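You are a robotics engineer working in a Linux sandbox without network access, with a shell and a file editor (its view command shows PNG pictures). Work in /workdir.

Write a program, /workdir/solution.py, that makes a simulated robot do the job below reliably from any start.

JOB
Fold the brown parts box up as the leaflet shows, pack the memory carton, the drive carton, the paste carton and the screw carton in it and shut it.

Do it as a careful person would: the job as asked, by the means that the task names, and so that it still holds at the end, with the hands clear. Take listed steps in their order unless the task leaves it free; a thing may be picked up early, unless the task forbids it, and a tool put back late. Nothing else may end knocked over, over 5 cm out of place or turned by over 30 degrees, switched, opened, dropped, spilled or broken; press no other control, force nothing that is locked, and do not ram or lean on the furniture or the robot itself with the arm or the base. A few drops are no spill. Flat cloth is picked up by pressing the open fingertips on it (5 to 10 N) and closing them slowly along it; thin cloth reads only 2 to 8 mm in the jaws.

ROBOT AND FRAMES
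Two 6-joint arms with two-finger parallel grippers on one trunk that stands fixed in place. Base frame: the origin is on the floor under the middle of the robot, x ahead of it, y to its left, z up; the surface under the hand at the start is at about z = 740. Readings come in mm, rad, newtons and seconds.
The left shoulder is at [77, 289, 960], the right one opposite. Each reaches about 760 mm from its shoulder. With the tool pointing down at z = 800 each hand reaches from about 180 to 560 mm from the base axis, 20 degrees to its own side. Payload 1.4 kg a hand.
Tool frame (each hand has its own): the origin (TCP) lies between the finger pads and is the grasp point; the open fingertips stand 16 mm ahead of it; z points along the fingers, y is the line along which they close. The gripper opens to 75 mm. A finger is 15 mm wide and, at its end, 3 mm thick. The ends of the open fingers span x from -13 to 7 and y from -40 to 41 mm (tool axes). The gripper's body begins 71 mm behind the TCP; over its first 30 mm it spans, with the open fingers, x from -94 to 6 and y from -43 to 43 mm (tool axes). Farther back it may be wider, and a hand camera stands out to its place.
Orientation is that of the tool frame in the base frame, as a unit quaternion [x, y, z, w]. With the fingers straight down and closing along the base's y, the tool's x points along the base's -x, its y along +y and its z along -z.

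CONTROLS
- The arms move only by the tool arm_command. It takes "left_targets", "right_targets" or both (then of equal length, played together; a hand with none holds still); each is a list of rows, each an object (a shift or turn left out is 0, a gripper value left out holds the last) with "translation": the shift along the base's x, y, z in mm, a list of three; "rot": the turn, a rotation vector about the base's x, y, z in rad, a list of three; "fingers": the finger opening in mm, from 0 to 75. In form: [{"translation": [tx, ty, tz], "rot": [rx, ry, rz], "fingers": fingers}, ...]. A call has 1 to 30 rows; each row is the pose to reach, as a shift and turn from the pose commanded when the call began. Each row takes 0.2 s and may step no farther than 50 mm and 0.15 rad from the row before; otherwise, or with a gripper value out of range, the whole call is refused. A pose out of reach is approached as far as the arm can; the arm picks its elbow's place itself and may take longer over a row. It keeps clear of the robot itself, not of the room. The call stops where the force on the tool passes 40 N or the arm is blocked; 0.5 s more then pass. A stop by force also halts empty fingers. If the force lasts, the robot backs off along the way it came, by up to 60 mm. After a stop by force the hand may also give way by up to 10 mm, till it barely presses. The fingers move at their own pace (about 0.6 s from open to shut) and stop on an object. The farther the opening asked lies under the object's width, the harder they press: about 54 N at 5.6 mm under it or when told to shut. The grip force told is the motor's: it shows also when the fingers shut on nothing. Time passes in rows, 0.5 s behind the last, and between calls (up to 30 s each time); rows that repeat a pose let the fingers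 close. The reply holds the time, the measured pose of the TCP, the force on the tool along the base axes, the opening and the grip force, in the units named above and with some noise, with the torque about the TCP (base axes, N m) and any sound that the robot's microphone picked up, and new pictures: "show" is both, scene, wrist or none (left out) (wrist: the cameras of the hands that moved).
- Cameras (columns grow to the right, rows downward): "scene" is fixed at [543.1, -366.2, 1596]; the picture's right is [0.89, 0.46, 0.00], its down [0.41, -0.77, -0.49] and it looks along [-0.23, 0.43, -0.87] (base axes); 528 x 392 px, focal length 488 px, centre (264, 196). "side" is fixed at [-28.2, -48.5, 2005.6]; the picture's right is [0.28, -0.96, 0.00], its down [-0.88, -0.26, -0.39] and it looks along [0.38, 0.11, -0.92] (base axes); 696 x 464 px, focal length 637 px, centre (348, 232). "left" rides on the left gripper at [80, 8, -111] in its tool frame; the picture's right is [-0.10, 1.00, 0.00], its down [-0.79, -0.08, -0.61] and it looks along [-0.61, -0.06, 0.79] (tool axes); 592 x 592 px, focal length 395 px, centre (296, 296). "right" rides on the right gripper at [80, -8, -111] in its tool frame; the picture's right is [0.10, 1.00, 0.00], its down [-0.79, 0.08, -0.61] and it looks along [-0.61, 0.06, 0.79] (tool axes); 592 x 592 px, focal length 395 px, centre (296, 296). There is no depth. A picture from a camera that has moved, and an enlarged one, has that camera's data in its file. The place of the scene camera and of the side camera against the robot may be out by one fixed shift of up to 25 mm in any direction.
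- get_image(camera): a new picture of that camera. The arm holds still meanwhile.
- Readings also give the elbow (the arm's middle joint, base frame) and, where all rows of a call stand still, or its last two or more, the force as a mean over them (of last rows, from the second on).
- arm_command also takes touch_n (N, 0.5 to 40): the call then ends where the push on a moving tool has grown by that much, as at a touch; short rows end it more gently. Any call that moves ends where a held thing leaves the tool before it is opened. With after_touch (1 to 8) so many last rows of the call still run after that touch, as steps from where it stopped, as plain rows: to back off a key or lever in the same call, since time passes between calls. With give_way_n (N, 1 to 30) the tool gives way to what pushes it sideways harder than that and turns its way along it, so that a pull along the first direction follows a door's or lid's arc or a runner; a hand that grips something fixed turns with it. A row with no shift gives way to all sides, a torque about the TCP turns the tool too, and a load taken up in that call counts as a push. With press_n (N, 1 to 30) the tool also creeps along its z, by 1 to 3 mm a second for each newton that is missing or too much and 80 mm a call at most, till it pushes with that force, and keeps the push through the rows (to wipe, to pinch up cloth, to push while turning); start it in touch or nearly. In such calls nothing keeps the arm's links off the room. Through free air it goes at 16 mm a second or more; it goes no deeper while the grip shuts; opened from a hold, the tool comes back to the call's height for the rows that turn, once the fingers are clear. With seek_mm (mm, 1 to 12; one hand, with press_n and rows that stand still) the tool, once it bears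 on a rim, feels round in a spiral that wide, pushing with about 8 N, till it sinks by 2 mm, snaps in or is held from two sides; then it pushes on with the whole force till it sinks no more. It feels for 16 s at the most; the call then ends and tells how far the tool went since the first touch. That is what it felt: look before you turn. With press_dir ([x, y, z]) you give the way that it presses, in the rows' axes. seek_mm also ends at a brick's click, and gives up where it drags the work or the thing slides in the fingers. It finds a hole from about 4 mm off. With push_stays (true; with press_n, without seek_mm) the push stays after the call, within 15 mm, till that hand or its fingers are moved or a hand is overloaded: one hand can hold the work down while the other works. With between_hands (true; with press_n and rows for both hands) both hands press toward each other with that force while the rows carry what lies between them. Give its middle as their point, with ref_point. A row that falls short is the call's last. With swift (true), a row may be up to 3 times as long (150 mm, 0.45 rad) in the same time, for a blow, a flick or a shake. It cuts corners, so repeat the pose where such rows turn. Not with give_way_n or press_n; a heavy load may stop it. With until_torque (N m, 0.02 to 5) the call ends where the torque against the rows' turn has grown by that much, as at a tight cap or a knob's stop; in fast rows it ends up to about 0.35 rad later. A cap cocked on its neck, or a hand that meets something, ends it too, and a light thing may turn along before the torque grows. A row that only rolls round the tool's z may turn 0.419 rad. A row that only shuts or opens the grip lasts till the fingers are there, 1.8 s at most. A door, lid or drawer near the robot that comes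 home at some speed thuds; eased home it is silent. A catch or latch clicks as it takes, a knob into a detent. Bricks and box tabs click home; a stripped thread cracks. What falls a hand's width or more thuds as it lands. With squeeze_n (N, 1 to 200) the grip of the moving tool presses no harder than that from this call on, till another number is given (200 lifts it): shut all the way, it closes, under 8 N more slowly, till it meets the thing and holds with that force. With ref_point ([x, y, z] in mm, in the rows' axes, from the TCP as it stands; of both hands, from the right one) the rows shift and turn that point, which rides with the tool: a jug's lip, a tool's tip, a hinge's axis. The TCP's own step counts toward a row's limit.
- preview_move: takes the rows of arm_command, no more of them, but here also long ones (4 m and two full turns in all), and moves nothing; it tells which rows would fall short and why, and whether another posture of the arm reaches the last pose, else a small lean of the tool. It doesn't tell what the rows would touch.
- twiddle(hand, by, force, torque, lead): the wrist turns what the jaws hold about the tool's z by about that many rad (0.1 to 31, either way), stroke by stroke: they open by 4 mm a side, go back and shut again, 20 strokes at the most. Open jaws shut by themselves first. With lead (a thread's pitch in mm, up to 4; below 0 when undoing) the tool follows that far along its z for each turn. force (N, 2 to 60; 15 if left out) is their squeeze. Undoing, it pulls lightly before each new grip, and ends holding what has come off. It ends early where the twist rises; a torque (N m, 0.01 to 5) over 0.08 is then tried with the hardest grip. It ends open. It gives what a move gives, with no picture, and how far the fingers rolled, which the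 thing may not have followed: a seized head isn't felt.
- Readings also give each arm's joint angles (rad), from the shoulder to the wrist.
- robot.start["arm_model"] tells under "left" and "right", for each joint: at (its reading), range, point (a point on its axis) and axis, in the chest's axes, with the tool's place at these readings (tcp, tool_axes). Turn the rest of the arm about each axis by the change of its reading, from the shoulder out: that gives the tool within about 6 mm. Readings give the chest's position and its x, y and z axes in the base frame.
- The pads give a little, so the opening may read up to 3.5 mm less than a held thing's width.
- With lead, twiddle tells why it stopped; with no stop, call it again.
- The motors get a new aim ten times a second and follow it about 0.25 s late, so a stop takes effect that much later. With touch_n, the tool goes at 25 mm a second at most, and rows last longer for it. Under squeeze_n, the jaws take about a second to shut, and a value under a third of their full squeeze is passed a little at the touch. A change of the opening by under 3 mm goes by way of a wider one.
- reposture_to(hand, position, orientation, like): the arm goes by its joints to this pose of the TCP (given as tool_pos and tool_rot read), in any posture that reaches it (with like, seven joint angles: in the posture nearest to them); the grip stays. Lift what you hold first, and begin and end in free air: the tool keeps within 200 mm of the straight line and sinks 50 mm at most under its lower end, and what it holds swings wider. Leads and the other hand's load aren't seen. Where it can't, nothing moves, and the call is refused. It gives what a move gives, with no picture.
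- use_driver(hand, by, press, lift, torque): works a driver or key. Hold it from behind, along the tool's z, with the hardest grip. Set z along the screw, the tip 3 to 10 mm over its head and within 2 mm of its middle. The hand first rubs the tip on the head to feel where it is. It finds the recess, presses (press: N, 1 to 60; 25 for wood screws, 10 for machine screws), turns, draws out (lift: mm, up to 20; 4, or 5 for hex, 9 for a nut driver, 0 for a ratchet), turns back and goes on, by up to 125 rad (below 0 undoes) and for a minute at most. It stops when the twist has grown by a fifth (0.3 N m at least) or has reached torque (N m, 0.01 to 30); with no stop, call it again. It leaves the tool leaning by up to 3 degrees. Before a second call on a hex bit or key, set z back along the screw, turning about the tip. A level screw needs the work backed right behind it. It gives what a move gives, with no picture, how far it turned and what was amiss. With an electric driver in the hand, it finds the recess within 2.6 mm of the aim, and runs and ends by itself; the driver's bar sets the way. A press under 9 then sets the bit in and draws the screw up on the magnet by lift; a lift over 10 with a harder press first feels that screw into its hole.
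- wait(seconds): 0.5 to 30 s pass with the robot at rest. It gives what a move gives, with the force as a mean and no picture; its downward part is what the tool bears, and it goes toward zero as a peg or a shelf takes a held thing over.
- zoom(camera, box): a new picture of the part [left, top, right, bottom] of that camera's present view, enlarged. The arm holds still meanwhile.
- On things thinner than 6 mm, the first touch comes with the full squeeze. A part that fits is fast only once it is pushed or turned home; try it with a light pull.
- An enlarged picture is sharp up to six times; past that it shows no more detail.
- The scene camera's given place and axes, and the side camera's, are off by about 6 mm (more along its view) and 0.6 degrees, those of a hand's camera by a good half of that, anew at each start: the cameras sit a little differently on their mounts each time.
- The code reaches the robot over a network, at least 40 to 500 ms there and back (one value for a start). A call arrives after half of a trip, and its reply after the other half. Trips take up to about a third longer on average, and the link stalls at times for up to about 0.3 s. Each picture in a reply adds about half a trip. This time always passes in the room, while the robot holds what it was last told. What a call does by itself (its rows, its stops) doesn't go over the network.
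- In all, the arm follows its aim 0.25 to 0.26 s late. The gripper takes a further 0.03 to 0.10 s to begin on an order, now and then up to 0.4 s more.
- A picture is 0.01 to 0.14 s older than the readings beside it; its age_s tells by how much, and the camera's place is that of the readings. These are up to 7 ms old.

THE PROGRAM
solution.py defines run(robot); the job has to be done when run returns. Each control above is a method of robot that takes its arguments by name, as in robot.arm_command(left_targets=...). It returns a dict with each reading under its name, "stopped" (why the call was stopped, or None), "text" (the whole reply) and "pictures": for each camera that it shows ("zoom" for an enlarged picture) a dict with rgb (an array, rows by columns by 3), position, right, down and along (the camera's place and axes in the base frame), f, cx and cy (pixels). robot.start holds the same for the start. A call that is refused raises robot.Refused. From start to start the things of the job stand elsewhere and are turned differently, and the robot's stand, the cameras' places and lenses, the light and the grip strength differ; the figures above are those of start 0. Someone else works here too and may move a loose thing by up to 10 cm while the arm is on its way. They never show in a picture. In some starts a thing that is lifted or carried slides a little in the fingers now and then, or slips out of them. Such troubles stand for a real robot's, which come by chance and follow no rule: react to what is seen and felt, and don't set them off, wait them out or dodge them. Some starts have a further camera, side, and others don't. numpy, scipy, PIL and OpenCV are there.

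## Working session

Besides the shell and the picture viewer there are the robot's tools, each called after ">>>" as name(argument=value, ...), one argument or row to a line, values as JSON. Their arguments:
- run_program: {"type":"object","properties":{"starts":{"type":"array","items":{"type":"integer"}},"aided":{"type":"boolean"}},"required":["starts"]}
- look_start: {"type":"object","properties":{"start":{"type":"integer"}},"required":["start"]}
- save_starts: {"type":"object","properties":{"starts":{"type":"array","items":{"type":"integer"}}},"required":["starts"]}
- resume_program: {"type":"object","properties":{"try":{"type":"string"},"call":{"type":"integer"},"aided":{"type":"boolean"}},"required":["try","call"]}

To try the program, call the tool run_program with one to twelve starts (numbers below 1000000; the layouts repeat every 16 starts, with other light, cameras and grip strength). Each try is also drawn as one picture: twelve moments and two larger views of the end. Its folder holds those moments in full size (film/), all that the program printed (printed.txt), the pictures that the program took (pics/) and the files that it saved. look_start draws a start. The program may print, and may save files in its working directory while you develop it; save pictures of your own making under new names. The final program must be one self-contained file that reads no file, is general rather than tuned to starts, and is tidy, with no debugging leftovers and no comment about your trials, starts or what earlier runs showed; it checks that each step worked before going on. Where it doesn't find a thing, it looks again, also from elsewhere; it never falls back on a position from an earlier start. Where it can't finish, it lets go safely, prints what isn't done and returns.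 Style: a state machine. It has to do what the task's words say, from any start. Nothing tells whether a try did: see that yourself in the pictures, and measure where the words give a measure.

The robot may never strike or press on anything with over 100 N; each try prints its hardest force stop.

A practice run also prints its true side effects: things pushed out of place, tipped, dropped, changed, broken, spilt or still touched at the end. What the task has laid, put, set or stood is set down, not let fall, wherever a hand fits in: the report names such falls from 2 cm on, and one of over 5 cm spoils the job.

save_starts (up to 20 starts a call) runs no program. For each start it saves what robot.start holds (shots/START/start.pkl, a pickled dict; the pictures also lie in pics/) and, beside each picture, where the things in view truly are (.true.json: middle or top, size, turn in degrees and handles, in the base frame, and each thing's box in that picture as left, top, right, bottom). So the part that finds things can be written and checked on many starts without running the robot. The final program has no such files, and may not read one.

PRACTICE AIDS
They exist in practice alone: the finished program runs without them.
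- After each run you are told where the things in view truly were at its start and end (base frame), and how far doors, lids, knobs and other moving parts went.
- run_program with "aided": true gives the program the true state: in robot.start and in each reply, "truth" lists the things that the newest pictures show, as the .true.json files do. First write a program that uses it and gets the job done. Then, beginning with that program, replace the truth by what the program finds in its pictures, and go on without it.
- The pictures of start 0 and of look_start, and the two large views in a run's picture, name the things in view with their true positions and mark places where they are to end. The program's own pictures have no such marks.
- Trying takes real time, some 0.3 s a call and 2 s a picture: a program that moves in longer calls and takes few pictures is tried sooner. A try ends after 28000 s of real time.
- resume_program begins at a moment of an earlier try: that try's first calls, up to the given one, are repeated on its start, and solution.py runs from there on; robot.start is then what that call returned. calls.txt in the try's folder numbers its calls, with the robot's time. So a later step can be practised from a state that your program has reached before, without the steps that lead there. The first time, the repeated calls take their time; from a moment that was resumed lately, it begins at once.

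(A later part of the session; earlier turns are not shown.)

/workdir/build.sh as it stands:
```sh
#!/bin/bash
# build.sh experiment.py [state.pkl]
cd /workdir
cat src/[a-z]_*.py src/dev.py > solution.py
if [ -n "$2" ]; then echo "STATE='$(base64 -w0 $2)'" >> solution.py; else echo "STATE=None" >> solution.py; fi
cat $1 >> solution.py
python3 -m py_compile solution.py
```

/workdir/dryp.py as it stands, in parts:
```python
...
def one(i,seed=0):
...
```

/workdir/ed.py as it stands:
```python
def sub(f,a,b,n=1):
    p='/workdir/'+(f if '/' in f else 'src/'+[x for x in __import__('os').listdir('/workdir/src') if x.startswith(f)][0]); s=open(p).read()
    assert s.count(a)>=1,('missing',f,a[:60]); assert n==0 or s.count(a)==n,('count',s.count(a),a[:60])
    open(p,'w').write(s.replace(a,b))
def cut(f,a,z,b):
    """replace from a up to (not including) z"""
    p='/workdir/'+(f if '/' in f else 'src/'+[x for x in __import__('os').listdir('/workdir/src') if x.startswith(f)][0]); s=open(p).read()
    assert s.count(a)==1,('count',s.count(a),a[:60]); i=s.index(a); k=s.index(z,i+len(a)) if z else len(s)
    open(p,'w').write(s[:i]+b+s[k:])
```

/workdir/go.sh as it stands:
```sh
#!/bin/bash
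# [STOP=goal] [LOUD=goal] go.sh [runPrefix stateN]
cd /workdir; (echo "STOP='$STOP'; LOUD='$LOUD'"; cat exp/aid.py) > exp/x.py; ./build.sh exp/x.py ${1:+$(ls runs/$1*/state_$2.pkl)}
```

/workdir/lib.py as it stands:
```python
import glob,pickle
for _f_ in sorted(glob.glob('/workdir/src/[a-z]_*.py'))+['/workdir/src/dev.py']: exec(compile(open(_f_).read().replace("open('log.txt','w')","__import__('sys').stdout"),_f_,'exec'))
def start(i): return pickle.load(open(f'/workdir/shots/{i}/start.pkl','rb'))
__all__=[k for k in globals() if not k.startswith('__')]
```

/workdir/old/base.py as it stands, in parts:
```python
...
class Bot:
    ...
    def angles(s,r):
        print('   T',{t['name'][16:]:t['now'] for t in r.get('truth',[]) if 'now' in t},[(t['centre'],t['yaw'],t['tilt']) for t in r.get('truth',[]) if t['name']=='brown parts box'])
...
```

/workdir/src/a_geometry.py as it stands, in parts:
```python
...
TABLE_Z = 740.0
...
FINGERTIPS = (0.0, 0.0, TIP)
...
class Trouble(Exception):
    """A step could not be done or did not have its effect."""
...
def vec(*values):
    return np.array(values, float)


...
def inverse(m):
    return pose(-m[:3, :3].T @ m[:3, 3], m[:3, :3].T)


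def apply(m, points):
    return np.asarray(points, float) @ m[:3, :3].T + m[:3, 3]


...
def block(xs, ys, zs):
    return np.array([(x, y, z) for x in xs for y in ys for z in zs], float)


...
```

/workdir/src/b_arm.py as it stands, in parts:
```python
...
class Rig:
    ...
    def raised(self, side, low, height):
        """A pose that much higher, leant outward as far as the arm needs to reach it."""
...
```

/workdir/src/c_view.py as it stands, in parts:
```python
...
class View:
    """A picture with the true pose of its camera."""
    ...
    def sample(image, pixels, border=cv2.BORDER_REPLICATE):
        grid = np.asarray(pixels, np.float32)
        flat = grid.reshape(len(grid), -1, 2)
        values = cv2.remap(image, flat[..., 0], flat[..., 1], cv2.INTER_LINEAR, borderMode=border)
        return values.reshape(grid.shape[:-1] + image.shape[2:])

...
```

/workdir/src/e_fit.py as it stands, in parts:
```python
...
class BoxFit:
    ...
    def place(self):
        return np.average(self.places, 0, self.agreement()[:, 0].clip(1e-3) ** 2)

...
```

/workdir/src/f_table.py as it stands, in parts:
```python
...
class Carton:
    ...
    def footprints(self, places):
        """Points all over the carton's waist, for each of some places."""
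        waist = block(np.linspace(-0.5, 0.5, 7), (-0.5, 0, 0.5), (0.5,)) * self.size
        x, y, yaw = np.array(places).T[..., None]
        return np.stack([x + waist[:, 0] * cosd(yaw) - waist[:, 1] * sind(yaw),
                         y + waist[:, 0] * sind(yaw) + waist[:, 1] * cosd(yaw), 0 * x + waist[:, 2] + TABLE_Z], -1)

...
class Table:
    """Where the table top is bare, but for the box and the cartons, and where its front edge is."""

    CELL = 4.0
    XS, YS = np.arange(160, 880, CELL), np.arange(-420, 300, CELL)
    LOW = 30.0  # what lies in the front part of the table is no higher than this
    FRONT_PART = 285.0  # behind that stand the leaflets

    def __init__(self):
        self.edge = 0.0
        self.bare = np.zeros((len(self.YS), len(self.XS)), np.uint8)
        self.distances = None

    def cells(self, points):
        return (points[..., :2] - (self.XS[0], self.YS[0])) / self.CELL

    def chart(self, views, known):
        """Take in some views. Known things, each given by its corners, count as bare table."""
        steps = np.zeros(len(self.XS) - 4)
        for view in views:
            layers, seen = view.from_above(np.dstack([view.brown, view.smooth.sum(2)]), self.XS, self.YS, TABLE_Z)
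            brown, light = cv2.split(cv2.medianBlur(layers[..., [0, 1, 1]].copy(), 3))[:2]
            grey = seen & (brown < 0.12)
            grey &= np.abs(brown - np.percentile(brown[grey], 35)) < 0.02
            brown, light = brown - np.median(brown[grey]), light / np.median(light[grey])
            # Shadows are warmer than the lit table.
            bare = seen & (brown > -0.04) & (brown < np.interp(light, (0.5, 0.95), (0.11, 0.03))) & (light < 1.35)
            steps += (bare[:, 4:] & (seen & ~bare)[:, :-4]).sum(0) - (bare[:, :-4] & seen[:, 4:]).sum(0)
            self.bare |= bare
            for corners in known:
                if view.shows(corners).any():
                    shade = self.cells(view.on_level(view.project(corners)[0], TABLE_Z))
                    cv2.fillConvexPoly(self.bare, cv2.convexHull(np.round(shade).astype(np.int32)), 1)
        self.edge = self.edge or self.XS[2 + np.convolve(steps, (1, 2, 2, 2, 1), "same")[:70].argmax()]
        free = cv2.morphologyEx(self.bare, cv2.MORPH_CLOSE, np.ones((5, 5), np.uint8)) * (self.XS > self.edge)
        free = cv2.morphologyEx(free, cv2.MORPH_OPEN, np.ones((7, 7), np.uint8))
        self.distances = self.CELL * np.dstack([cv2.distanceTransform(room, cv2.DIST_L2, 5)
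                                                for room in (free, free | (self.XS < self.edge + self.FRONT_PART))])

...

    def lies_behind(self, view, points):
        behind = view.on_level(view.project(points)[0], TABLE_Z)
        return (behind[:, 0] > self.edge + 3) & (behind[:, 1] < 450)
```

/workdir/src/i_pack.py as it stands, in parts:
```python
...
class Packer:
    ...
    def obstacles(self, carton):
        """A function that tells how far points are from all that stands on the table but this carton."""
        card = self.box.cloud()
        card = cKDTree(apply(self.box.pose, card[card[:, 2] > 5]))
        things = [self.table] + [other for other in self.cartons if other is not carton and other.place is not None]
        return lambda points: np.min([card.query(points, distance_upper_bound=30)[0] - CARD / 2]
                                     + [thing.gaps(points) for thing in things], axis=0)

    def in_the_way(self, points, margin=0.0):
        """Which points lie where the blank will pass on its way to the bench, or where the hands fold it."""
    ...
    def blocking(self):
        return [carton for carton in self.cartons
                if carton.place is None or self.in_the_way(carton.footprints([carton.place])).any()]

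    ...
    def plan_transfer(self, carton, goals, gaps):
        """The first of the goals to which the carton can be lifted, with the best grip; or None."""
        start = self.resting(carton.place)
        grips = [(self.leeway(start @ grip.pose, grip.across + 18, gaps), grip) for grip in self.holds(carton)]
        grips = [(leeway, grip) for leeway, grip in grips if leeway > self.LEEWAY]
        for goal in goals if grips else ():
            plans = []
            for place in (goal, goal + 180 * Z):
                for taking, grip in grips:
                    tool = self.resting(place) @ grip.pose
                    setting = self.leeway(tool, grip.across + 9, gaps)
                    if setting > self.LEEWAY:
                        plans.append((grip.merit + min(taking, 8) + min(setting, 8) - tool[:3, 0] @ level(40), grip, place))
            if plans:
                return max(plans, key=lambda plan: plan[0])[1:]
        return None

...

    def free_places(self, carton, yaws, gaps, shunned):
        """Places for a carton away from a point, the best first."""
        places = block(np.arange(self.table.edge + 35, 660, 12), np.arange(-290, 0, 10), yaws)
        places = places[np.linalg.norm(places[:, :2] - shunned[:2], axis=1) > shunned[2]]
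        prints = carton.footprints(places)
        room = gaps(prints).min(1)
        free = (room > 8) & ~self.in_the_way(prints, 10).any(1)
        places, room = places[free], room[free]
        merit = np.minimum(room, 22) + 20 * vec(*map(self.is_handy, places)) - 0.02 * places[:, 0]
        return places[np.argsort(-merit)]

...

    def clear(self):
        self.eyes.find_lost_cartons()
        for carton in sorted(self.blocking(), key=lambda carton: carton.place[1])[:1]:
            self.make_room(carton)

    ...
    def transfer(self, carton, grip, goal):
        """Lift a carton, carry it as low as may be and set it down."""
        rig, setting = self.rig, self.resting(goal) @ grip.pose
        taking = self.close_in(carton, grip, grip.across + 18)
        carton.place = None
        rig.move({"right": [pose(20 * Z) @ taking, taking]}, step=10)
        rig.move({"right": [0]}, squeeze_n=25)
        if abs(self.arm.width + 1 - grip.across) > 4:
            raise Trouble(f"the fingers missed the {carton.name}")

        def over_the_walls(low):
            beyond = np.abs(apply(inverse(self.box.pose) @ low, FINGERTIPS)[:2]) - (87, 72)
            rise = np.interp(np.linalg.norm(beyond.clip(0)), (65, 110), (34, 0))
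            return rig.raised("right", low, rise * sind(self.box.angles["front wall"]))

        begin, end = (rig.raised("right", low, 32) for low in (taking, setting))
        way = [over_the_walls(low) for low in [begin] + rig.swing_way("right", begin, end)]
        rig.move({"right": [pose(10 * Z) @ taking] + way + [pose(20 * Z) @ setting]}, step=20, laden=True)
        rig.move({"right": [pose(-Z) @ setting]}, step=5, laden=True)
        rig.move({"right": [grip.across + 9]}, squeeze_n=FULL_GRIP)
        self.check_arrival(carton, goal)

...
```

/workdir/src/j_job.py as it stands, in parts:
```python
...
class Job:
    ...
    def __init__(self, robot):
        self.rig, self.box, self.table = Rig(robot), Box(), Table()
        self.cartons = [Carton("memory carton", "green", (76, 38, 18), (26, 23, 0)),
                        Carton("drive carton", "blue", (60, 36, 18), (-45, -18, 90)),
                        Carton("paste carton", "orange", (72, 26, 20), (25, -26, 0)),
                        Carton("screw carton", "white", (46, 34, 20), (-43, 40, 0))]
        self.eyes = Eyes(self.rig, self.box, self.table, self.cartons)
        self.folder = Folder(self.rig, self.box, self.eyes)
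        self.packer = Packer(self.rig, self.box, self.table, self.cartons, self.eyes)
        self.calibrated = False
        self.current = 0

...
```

```bash
cd /workdir && python3 - <<'E'
from ed import *
sub('j',"(26, 23, 0)","(28, 23, 0)"); sub('j',"(-45, -18, 90)","(-42, 29, 90)"); sub('j',"(25, -26, 0)","(-28, -26, 0)"); sub('j',"(-43, 40, 0)","(42, -27, 90)")
sub('i',"grip.across + 9","grip.across + 7",0)
cut('i',"    def free_places(","    def clear(self)",'''    def free_places(self, carton, yaws, gaps, least):
        """Places for a carton at least that far from where it is, the best first."""
        places = block(np.arange(self.table.edge + 35, 680, 12), np.arange(-290, 0, 10), yaws)
        ways, prints = np.linalg.norm((places - carton.place)[:, :2], axis=1), carton.footprints(places)
        room = gaps(prints).min(1)
        free = (ways > least) & (room > 8) & ~self.in_the_way(prints, 10).any(1)
        handy = vec(*map(self.is_handy, places[free])) * (10 if carton in self.blocking() else 40)
        return places[free][np.argsort(0.05 * ways[free] - np.minimum(room[free], 20) - handy)]

    def shift(self, carton, least):
        """Move a carton at least that far to a free place, if there is a way to."""
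        gaps = self.obstacles(carton)
        for plan, act, yaws in ((self.plan_transfer, self.transfer, (0, 30, 60, 90)),
                                (self.plan_drag, self.drag, carton.place[2:])):
            found = plan(carton, self.free_places(carton, yaws, gaps, least), gaps)
            if found:
                act(carton, *found)
                return True
        return False

    def make_room(self, carton):
        """Move a carton, or else the nearest one that hems it in."""
        others = sorted((other for other in self.cartons if other is not carton and not other.packed),
                        key=lambda other: np.linalg.norm(other.place[:2] - carton.place[:2]))
        if not (self.shift(carton, 20) or any(self.shift(other, 70) for other in others)):
            raise Trouble(f"there is no way to get at the {carton.name}")

''')
cut('i',"        def over_the_walls","        begin, end = (rig",'''        def safely(low):
            tips = apply(low, [FINGERTIPS])
            to_box = np.linalg.norm((np.abs(apply(inverse(self.box.pose), tips)[0, :2]) - (87, 72)).clip(0))
            nearest = min(self.table.distances_at(tips)[1][0], to_box if self.box.angles["front wall"] > 45 else np.inf)
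            return rig.raised("right", low, np.interp(nearest, (65, 110), (34, 0)))

''')
sub('i',"over_the_walls(low)","safely(low)")
sub('f','''    LOW = 30.0  # what lies in the front part of the table is no higher than this
    FRONT_PART = 285.0  # behind that stand the leaflets
''','''    # Only the nearest row of things in the table's front part is taken to be low.
    LOW, ROW, FRONT_PART = 30.0, 105.0, 285.0
''')
cut('f',"        self.distances = self.CELL","    def lies_behind",'''        front = (self.XS > self.edge) & (self.XS < self.edge + self.FRONT_PART)
        nearest = self.YS[((1 - free[:, front]).sum(1) * self.CELL > 70) & (self.YS < -80)].max(initial=self.YS[0])
        low = (self.XS < self.edge + self.FRONT_PART) & (self.YS > nearest - self.ROW)[:, None]
        self.distances = self.CELL * np.dstack([cv2.distanceTransform(room, cv2.DIST_L2, 5) for room in (free, free | low)])

    def distances_at(self, points):
        """How far the ground under some points is from any other thing, and from any tall one."""
        return np.moveaxis(View.sample(self.distances, self.cells(points)), -1, 0)

    def gaps(self, points):
        to_any, to_tall = self.distances_at(points)
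        return np.minimum(to_tall, np.hypot(to_any, (points[..., 2] - TABLE_Z - self.LOW).clip(0)))

''')
E
OMP_NUM_THREADS=1 python3 dryp.py "[0]" | sed 's/y-0/y0/g'
```

```text
0 0 395 1s | t.memy0l10[25,10] t.driy90l28[28,4] t.pasy0l20[29,3] t.scry90l28[42,5]
0 1 395 1s t.scr(465,-80,270)y90l10[16,22] | d.mem(573,-160,116)y25l25 t.memy0l20[35,11] t.driy90l28[19,4] t.pasy0l10[5,3] t.scry90l10[16,7]
0 2 395 1s | t.memy0l20[44,11] t.driy90l28[23,4] t.pasy0l10[12,3] t.scr(537,-120,180)y90l35[4,26] t.scry90l10[43,7]
0 3 436 1s | t.memy0l20[55,11] t.driy90l35[23,2] d.pas(601,-250,3)y25l12 t.pasy0l20[21,3] t.scry90l10[34,7]
0 4 395 1s t.mem(309,-80,180)y0l10[48,28] | t.memy0l10[12,10] d.dri(573,-150,109)y5l25 t.driy90l28[28,4] t.pasy0l10[52,3] t.scry90l10[30,7]
0 5 424 2s t.pas(371,-70,0)y0l10[47,35] | d.mem(587,-190,-38)y25l35 t.scr(587,-280,90)y-90l28[11,5] d.mem(575,-170,-38)y25l12 t.memy0l20[8,11] t.driy90l28[31,4] t.pasy0l0[7,3] t.scry90l28[4,5] !!! the right hand can't reach [ 549. -199.  902.] [139, 167, 148, 239, 154, 143]
0 6 426 1s d.mem(541,-100,-85)y25l35 | t.memy0l20[44,11] t.driy90l28[28,4] d.pas(577,-120,170)y25l41 t.pasy0l20[45,3] d.scr(589,-160,10)y25l41 t.scry90l20[7,6]
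0 7 436 2s t.mem(419,-80,0)y0l10[36,12] d.pas(587,-10,2)y25l35 t.dri(503,-90,90)y90l10[73,13] | t.memy0l20[7,11] t.driy90l28[7,4] t.scr(599,-180,0)y0l35[11,6] d.pas(587,-110,2)y25l25 t.pasy0l20[11,3] t.scr(551,-260,270)y-90l35[6,22] t.scry90l20[12,6]
0 8 395 1s t.mem(297,-100,270)y90l10[11,17] d.scr(525,-50,-93)y-15l25 | t.memy0l10[13,10] t.driy90l28[33,4] t.pasy0l0[9,3] t.scry90l20[7,6]
0 9 395 2s t.pas(489,-70,180)y0l10[40,29] t.dri(393,-80,180)y0l10[24,13] t.mem(309,-80,0)y0l10[18,14] | t.memy0l10[9,10] t.driy90l28[7,4] t.pasy0l0[7,3] d.scr(537,-140,116)y25l12 t.scr(549,-120,270)y-90l12[8,2] t.scry90l10[23,7]
0 10 395 1s t.dri(417,-80,180)y0l10[44,13] t.mem(309,-80,0)y0l10[19,14] t.pas(549,-40,30)y30l35[32,19] t.scr(489,-100,240)y60l10[73,15] | t.memy0l10[9,10] t.driy90l28[7,4] t.pasy0l20[25,3] t.scry90l10[19,7]
0 11 436 1s | t.memy0l20[44,11] d.dri(589,-180,64)y5l25 t.driy90l28[4,4] t.pasy0l10[55,3] d.scr(577,-130,151)y25l41 t.scry90l20[70,6]
0 12 395 1s t.scr(465,-80,90)y90l10[34,16] t.mem(525,-70,270)y90l10[18,14] | t.memy0l10[8,10] t.driy90l28[8,4] t.pasy0l10[31,3] t.scry90l10[16,7]
0 13 395 1s t.dri(525,-40,90)y90l35[33,17] | t.memy0l10[28,10] t.driy90l35[8,2] t.pasy0l10[62,3] t.scry90l10[18,7]
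0 14 395 1s | t.memy0l10[30,10] t.driy90l28[33,4] d.pas(597,-160,-156)y70l47 t.pasy0l20[11,3] d.scr(549,-120,167)y70l41 t.scry90l10[7,7]
0 15 436 1s t.pas(503,-80,0)y0l10[52,22] | t.memy0l20[28,11] t.driy90l28[32,4] t.pasy0l10[15,3] d.scr(587,-140,40)y25l47 t.scry90l20[53,6]
```

```bash
cd /workdir && wc -l src/*.py exp/aid.py dev.py && cat build.sh go.sh
```

```text
   143 src/a_geometry.py
   260 src/b_arm.py
    84 src/c_view.py
   248 src/d_box.py
    74 src/dev.py
   162 src/e_fit.py
   148 src/f_table.py
   132 src/g_eyes.py
   369 src/h_fold.py
   199 src/i_pack.py
   111 src/j_job.py
    46 exp/aid.py
  1976 totalwc: dev.py: No such file or directory
```

```bash
cd /workdir && cat src/a_geometry.py src/b_arm.py
```

```text
"""Fold the brown parts box, pack the four cartons in it and shut it.

Lengths are in mm and angles in degrees, except joint angles and rotation vectors (rad).
A pose is a 4 x 4 matrix. "World" is the base frame with the table top at z = TABLE_Z.
"""
import math
import re
from collections import namedtuple
from contextlib import contextmanager
from functools import lru_cache, partial

import cv2
import numpy as np
from scipy.spatial import cKDTree
from scipy.spatial.transform import Rotation

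TABLE_Z = 740.0
TIP = 16.0  # the fingertips stand this far ahead of the TCP
FINGERTIPS = (0.0, 0.0, TIP)
HANDS = ("left", "right")
OTHER = {"left": "right", "right": "left"}
X, Y, Z = np.eye(3)
DOWN = np.diag([-1.0, 1.0, -1.0])


class Trouble(Exception):
    """A step could not be done or did not have its effect."""


# ---------------------------------------------------------------- geometry

def vec(*values):
    return np.array(values, float)


def unit(v):
    v = np.asarray(v, float)
    return v / (np.linalg.norm(v, axis=-1, keepdims=True) + 1e-12)


def sind(angle):
    return np.sin(np.radians(angle))


def cosd(angle):
    return np.cos(np.radians(angle))


def wrap(angle, period=360.0):
    return (angle + period / 2) % period - period / 2


def from_rotvec(v):
    return cv2.Rodrigues(np.array(v, float))[0]


def to_rotvec(rot):
    return Rotation.from_matrix(rot).as_rotvec()


def angle_of(m):
    return math.degrees(math.acos(max(-1.0, min(1.0, (np.trace(m[:3, :3]) - 1) / 2))))


def turn(axis, angle):
    return from_rotvec(unit(axis) * np.radians(angle))


def pose(position=(0, 0, 0), rot=np.eye(3)):
    m = np.eye(4)
    m[:3, :3] = rot
    m[:3, 3] = position
    return m


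def inverse(m):
    return pose(-m[:3, :3].T @ m[:3, 3], m[:3, :3].T)


def apply(m, points):
    return np.asarray(points, float) @ m[:3, :3].T + m[:3, 3]


def about(point, rot):
    """The pose that turns space by rot about a point."""
    point = np.asarray(point, float)
    return pose(point - rot @ point, rot)


def nudge(six):
    """A pose from a shift and a rotation vector in degrees."""
    return pose(six[:3], from_rotvec(np.radians(six[3:6])))


def six_of(m):
    return np.r_[m[:3, 3], np.degrees(cv2.Rodrigues(m[:3, :3])[0].ravel())]


def on_table(x, y, yaw):
    return pose((x, y, TABLE_Z), turn(Z, yaw))


def heading(v):
    return float(np.degrees(np.arctan2(v[1], v[0])))


def level(angle):
    """The level unit vector of a heading."""
    return vec(cosd(angle), sind(angle), 0)


def blend(a, b, share):
    rot = from_rotvec(share * to_rotvec(b[:3, :3] @ a[:3, :3].T)) @ a[:3, :3]
    return pose(a[:3, 3] + share * (b[:3, 3] - a[:3, 3]), rot)


def attitude(yaw, lean=0.0, toward=0.0):
    """Fingers down, turned by yaw, then leant so that they point toward a heading."""
    return turn(vec(sind(toward), -cosd(toward), 0), lean) @ turn(Z, yaw) @ DOWN


def astride(outward, camera, lean=0.0, inward=0.0):
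    """Fingers that close along the heading outward, with the camera to its left (1) or right (-1).

    They point toward the camera's side by lean, and against the heading by inward.
    """
    return turn(level(outward + 90), inward) @ attitude(outward - 90 * camera, lean, outward + 90 * camera)


def tip_at(point, rot, spot=FINGERTIPS):
    """The tool pose that puts a spot of the tool (by default the fingertips) on a point."""
    return pose(np.asarray(point, float) - rot @ np.asarray(spot, float), rot)


def block(xs, ys, zs):
    return np.array([(x, y, z) for x in xs for y in ys for z in zs], float)


def jacobian(function, x, step=0.01):
    value = function(x)
    return value, np.array([(function(x + step * e) - value) / step for e in np.eye(len(x))]).T


# ---------------------------------------------------------------- arms

class Arm:
    """Kinematics of one arm, and how its true pose differs from the one that it reads."""

    JOINTS = [0, 1, 3, 4, 5, 6]
    # Spread of the errors: joint offsets, base shift, camera mount, sag under the arm's weight.
    SPREAD = vec(0.7, 0.7, 0.7, 3, 3, 3, 20, 20, 12, 3, 3, 6, 0.4, 0.4, 0.4, 0.5, 0.5, 0.5)
    STIFFNESS = vec(350, 400, 330, 13, 13.5, 9)  # of the joints, N m / rad
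    SHOULDER, UPPER, FORE, CRANK, WRIST = 20.0, 264.0, 252.3, 0.2402, 73.9
    HAND = vec(44.0, 0.0, 166.3)  # the TCP as seen from the middle of the wrist
    WALL = 412.0  # the wrist goes no farther left than this, where the room's wall may be near

    def __init__(self, side, start):
        model = start["arm_model"][side]
        points = np.array(model["point"]) + start["chest position"]
        self.side = side
        self.base = np.round(vec(*points[0, :2], points[1, 2]))
        self.limits = np.array(model["range"])[self.JOINTS]
        self.errors = np.zeros(len(self.SPREAD))
        self.note(start)
        self.home = self.commanded = self.reading
        self.opening = self.width
        self.unsure = False  # a call that is cut short leaves the commanded pose a little in doubt
        self.mount = inverse(self.reading) @ camera_pose(start["pictures"][side])

    def note(self, reply):
        side = self.side
        self.reading = pose(reply[side + "_tool_pos"],
                            Rotation.from_quat(reply[side + "_tool_rot"]).as_matrix())
        self.force = np.array(reply[side + "_force"])
        self.width = reply[side + "_grip_width"]
        self.posture = list(reply[side + "_joint angles"])

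    def skeleton(self, q):
        """The places of shoulder, elbow, wrist pitch and wrist, and the tool's pose."""
        out = vec(math.cos(q[0]), -math.sin(q[0]), 0)
        across = vec(-out[1], out[0], 0)
        pitch = q[1] + q[2] + q[3]
        points = [self.base + self.SHOULDER * out]
        for length, angle in ((self.UPPER, q[1]), (self.FORE, q[1] + q[2] - self.CRANK), (self.WRIST, pitch)):
            link = math.sin(angle) * out + math.cos(angle) * Z
            points.append(points[-1] + length * link)
        x = math.cos(pitch) * out - math.sin(pitch) * Z
        y = math.sin(q[4]) * across + math.cos(q[4]) * link
        z = math.sin(q[4]) * link - math.cos(q[4]) * across
        rot = np.array([math.cos(q[5]) * x - math.sin(q[5]) * y, math.sin(q[5]) * x + math.cos(q[5]) * y, z]).T
        return np.array(points), pose(points[-1] + rot @ self.HAND, rot)

    def forward(self, q):
        return self.skeleton(q)[1]

    def joints(self, tool):
        """Joint angles for a tool pose; beyond its reach the arm is stretched out."""
        x, _, z = tool[:3, :3].T
        wrist = apply(tool, -self.HAND) - self.base
        out = unit(wrist * (1, 1, 0))
        pitch = math.atan2(z @ out, z[2]) % (2 * np.pi)
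        ahead = wrist @ out - self.SHOULDER - self.WRIST * math.sin(pitch)
        up = wrist[2] - self.WRIST * math.cos(pitch)
        bend = (ahead ** 2 + up ** 2 - self.UPPER ** 2 - self.FORE ** 2) / (2 * self.UPPER * self.FORE)
        bend = math.acos(max(-1.0, min(1.0, bend)))
        lift = math.atan2(ahead, up) - math.atan2(self.FORE * math.sin(bend),
                                                  self.UPPER + self.FORE * math.cos(bend))
        unrolled = math.cos(pitch) * out - math.sin(pitch) * Z
        return vec(-math.atan2(out[1], out[0]), lift, bend + self.CRANK, pitch - lift - bend - self.CRANK,
                   math.acos(max(-1.0, min(1.0, z[0] * out[1] - z[1] * out[0]))),
                   math.atan2(tool[:3, 1] @ unrolled, x @ unrolled))

    def offsets(self, q, errors):
        hand = (self.WRIST + 36 * math.sin(q[4])) * math.sin(q[1] + q[2] + q[3])
        fore = hand + self.FORE * math.sin(q[1] + q[2] - self.CRANK)
        levers = vec((fore + self.UPPER * math.sin(q[1])) / 400, fore / 300, hand / 150)
        return np.radians(errors[:6] + vec(0, *(errors[15:18] * levers), 0, 0))

    def true_pose(self, q, errors=None):
        """Where the tool truly is when the joints read q."""
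        errors = self.errors if errors is None else errors
        return pose(errors[6:9]) @ self.forward(q + self.offsets(q, errors))

    def joints_for(self, target):
        """The joint readings that put the tool at a true pose."""
        q = self.joints(pose(-self.errors[6:9]) @ target)
        return q - self.offsets(q - np.radians(self.errors[:6]), self.errors)

    def room(self, target):
        """How far the joints stay from their ends at a true pose; below 0 it is out of reach."""
        read = self.joints_for(target)
        both = np.array([read, read + self.offsets(read, self.errors)])
        return min((both - self.limits[:, 0]).min(), (self.limits[:, 1] - both).min(), both[:, 2].min() - 0.42,
                   (self.WALL - apply(target, -self.HAND)[1]) / 200)

    def slopes(self, q, spot):
        """How a spot of the tool moves with each joint."""
        return jacobian(lambda angles: apply(self.forward(angles), spot), q + self.offsets(q, self.errors), 1e-4)[1]

    def pushing(self, target, force, spot=FINGERTIPS):
        """The pose to ask for so that a spot of the tool, held up at target, pushes with a force."""
        q = self.joints_for(target)
        return self.true_pose(q + np.asarray(force, float) @ self.slopes(q, spot) / 1000 / self.STIFFNESS)

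    @property
    def actual(self):
        return self.true_pose(self.joints(self.reading))

    @property
    def aim(self):
        return self.true_pose(self.joints(self.commanded))


class Rig:
    """Moves the hands through true poses and takes the pictures."""

    def __init__(self, robot):
        self.robot = robot
        self.arms = {side: Arm(side, robot.start) for side in HANDS}
        self.scene = robot.start["pictures"]["scene"]
        self.clicks = 0

    def rows(self, ways, step, swing):
        """Cut ways into rows of (pose as read, opening). A waypoint is a pose, an opening or both."""
        arms = self.arms
        now = {side: (arms[side].aim, arms[side].opening) for side in ways}
        rows = {side: [] for side in ways}
        for index in range(max(map(len, ways.values()))):
            goals, count = {}, 1
            for side, way in ways.items():
                target, opening = now[side]
                point = way[index] if index < len(way) else ()
                for item in point if isinstance(point, tuple) else (point,):
                    if np.ndim(item):
                        target = item
                    else:
                        opening = float(item)
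                goals[side] = target, opening
                change = inverse(now[side][0]) @ target
                count = max(count, np.linalg.norm(change[:3, 3]) / step, angle_of(change) / swing)
            count = math.ceil(count - 1e-6)
            for side, (target, opening) in goals.items():
                for k in range(1, count + 1):
                    between = blend(now[side][0], target, k / count)
                    if arms[side].room(between) < min(0.0, arms[side].room(now[side][0]) - 1e-3):
                        raise Trouble(f"the {side} hand can't reach {np.round(target[:3, 3])}")
                    rows[side].append((arms[side].forward(arms[side].joints_for(between)), opening))
            now = goals
        return rows

    def move(self, ways, step=35.0, swing=7.5, rest=0, laden=False, **options):
        """Play the hands' ways together, and repeat the last row rest times.

        Card that springs off a finger ends a call as if a load were lost; unless the hand is
        laden, the move then goes on.
        """
        rows = self.rows(ways, step, swing)
        rows = {side: way + way[-1:] * rest for side, way in rows.items()}
        left = len(next(iter(rows.values())))
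        standing = {side: (arm.commanded, arm.opening) for side, arm in self.arms.items()}
        while left:
            played, slipped = self.send({side: way[-left:][:30] for side, way in rows.items()}, options)
            left -= played
            if slipped and laden:
                raise Trouble("the load left the fingers")
            if slipped:
                left = max(left, 1)
                rows = {side: rows.get(side, [standing[side]] * left) for side in HANDS}

    def send(self, rows, options):
        """One call. Returns how many rows were played, and whether something left the fingers."""
        call = dict(options)
        for side, way in rows.items():
            origin = self.arms[side].commanded
            call[side + "_targets"] = [
                {"translation": (target[:3, 3] - origin[:3, 3]).tolist(),
                 "rot": to_rotvec(target[:3, :3] @ origin[:3, :3].T).tolist(),
                 "fingers": float(np.clip(opening, 0, 75))} for target, opening in way]
        reply = self.robot.arm_command(**call)
        self.clicks += reply["text"].count("click")
        slip = re.search(r"row (\d+).*left the tool", reply["text"])
        whole = not reply["stopped"] and "out of reach" not in reply["text"]
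        for side, arm in self.arms.items():
            before = arm.reading
            arm.note(reply)
            if side in rows:
                arm.commanded, arm.opening = rows[side][-1]
            if reply["stopped"] or (side in rows and not whole):
                arm.commanded, arm.unsure = arm.reading if side in rows else before, True
        if not (whole or slip):
            raise Trouble(f"a move of the {' and '.join(rows)} hand was cut short")
        return min(len(way), int(slip[1]) if slip else 30), bool(slip)

    def settle(self, side):
        """In free air, make the commanded pose known again by naming it outright."""
        arm = self.arms[side]
        reply = self.robot.reposture_to(hand=side, position=arm.commanded[:3, 3].tolist(), like=arm.posture,
                                        orientation=Rotation.from_matrix(arm.commanded[:3, :3]).as_quat().tolist())
        arm.note(reply)
        arm.unsure = False

    def wait(self, seconds):
        reply = self.robot.wait(seconds=seconds)
        for arm in self.arms.values():
            arm.note(reply)

    def lift(self, side, height):
        """Ease off and go straight up from where the hand has got to."""
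        now = self.arms[side].actual
        self.move({side: [now, self.raised(side, now, height)]}, step=12)

    def raised(self, side, low, height):
        """A pose that much higher, leant outward as far as the arm needs to reach it."""
        arm, high = self.arms[side], pose(height * Z) @ low
        axis = np.cross(high[:3, 3] - arm.base, Z)
        for lean in range(0, 40, 3):
            leant = about(apply(high, FINGERTIPS), turn(axis, lean)) @ high
            if arm.room(leant) >= min(0.05, arm.room(low)):
                return leant
        return high

    def swing_way(self, side, begin, end):
        """Poses from one to another with the joints turning evenly, the tips no lower than the ends."""
        arm = self.arms[side]
        first, last = arm.joints_for(begin), arm.joints_for(end)
        lowest = min(apply(begin, FINGERTIPS)[2], apply(end, FINGERTIPS)[2])
        for count in range(1, 90):
            way = [arm.true_pose(q) for q in np.linspace(first, last, count + 1)]
            changes = [inverse(a) @ b for a, b in zip(way, way[1:])]
            if all(np.linalg.norm(c[:3, 3]) < 33 and angle_of(c) < 7.4 for c in changes):
                break
        raised = [pose(Z * max(0.0, lowest - apply(p, FINGERTIPS)[2])) @ p for p in way]
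        return [a if arm.room(a) >= 0 else b for a, b in zip(raised, way)][1:]

    def travel(self, side, target, opening=None, height=75.0):
        """Rise to a height over the table, cross over and come down to a pose in free air."""
        arm = self.arms[side]
        begin, end = (self.raised(side, low, max(0.0, TABLE_Z + height - apply(low, FINGERTIPS)[2]))
                      for low in (arm.aim, target))
        opening = arm.opening if opening is None else opening
        way = [begin] + [(p, opening) for p in self.swing_way(side, begin, end)] + [target]
        self.move({side: way})

    def hand_view(self, side):
        arm = self.arms[side]
        picture = self.robot.get_image(camera=side)["pictures"][side]
        arm.reading = camera_pose(picture) @ inverse(arm.mount)
        view = View(picture, arm.actual @ arm.mount @ nudge(arm.errors[9:15]), side)
        view.hide_robot(self.arms)
        return view

    def scene_view(self, centre, size):
        """An enlarged part of the scene camera's picture, size high around a point."""
        where, whole = camera_pose(self.scene), vec(*self.scene["rgb"].shape[1::-1])
        pixel, depth = View(self.scene, where).project(centre)
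        half = whole / 2 * min(1.0, size * self.scene["f"] / depth / whole[1])
        pixel = np.clip(pixel, half, whole - half)
        box = [int(round(v)) for v in (*(pixel - half), *(pixel + half))]
        view = View(self.robot.zoom(camera="scene", box=box)["pictures"]["zoom"], where)
        view.hide_robot(self.arms)
        return view
```

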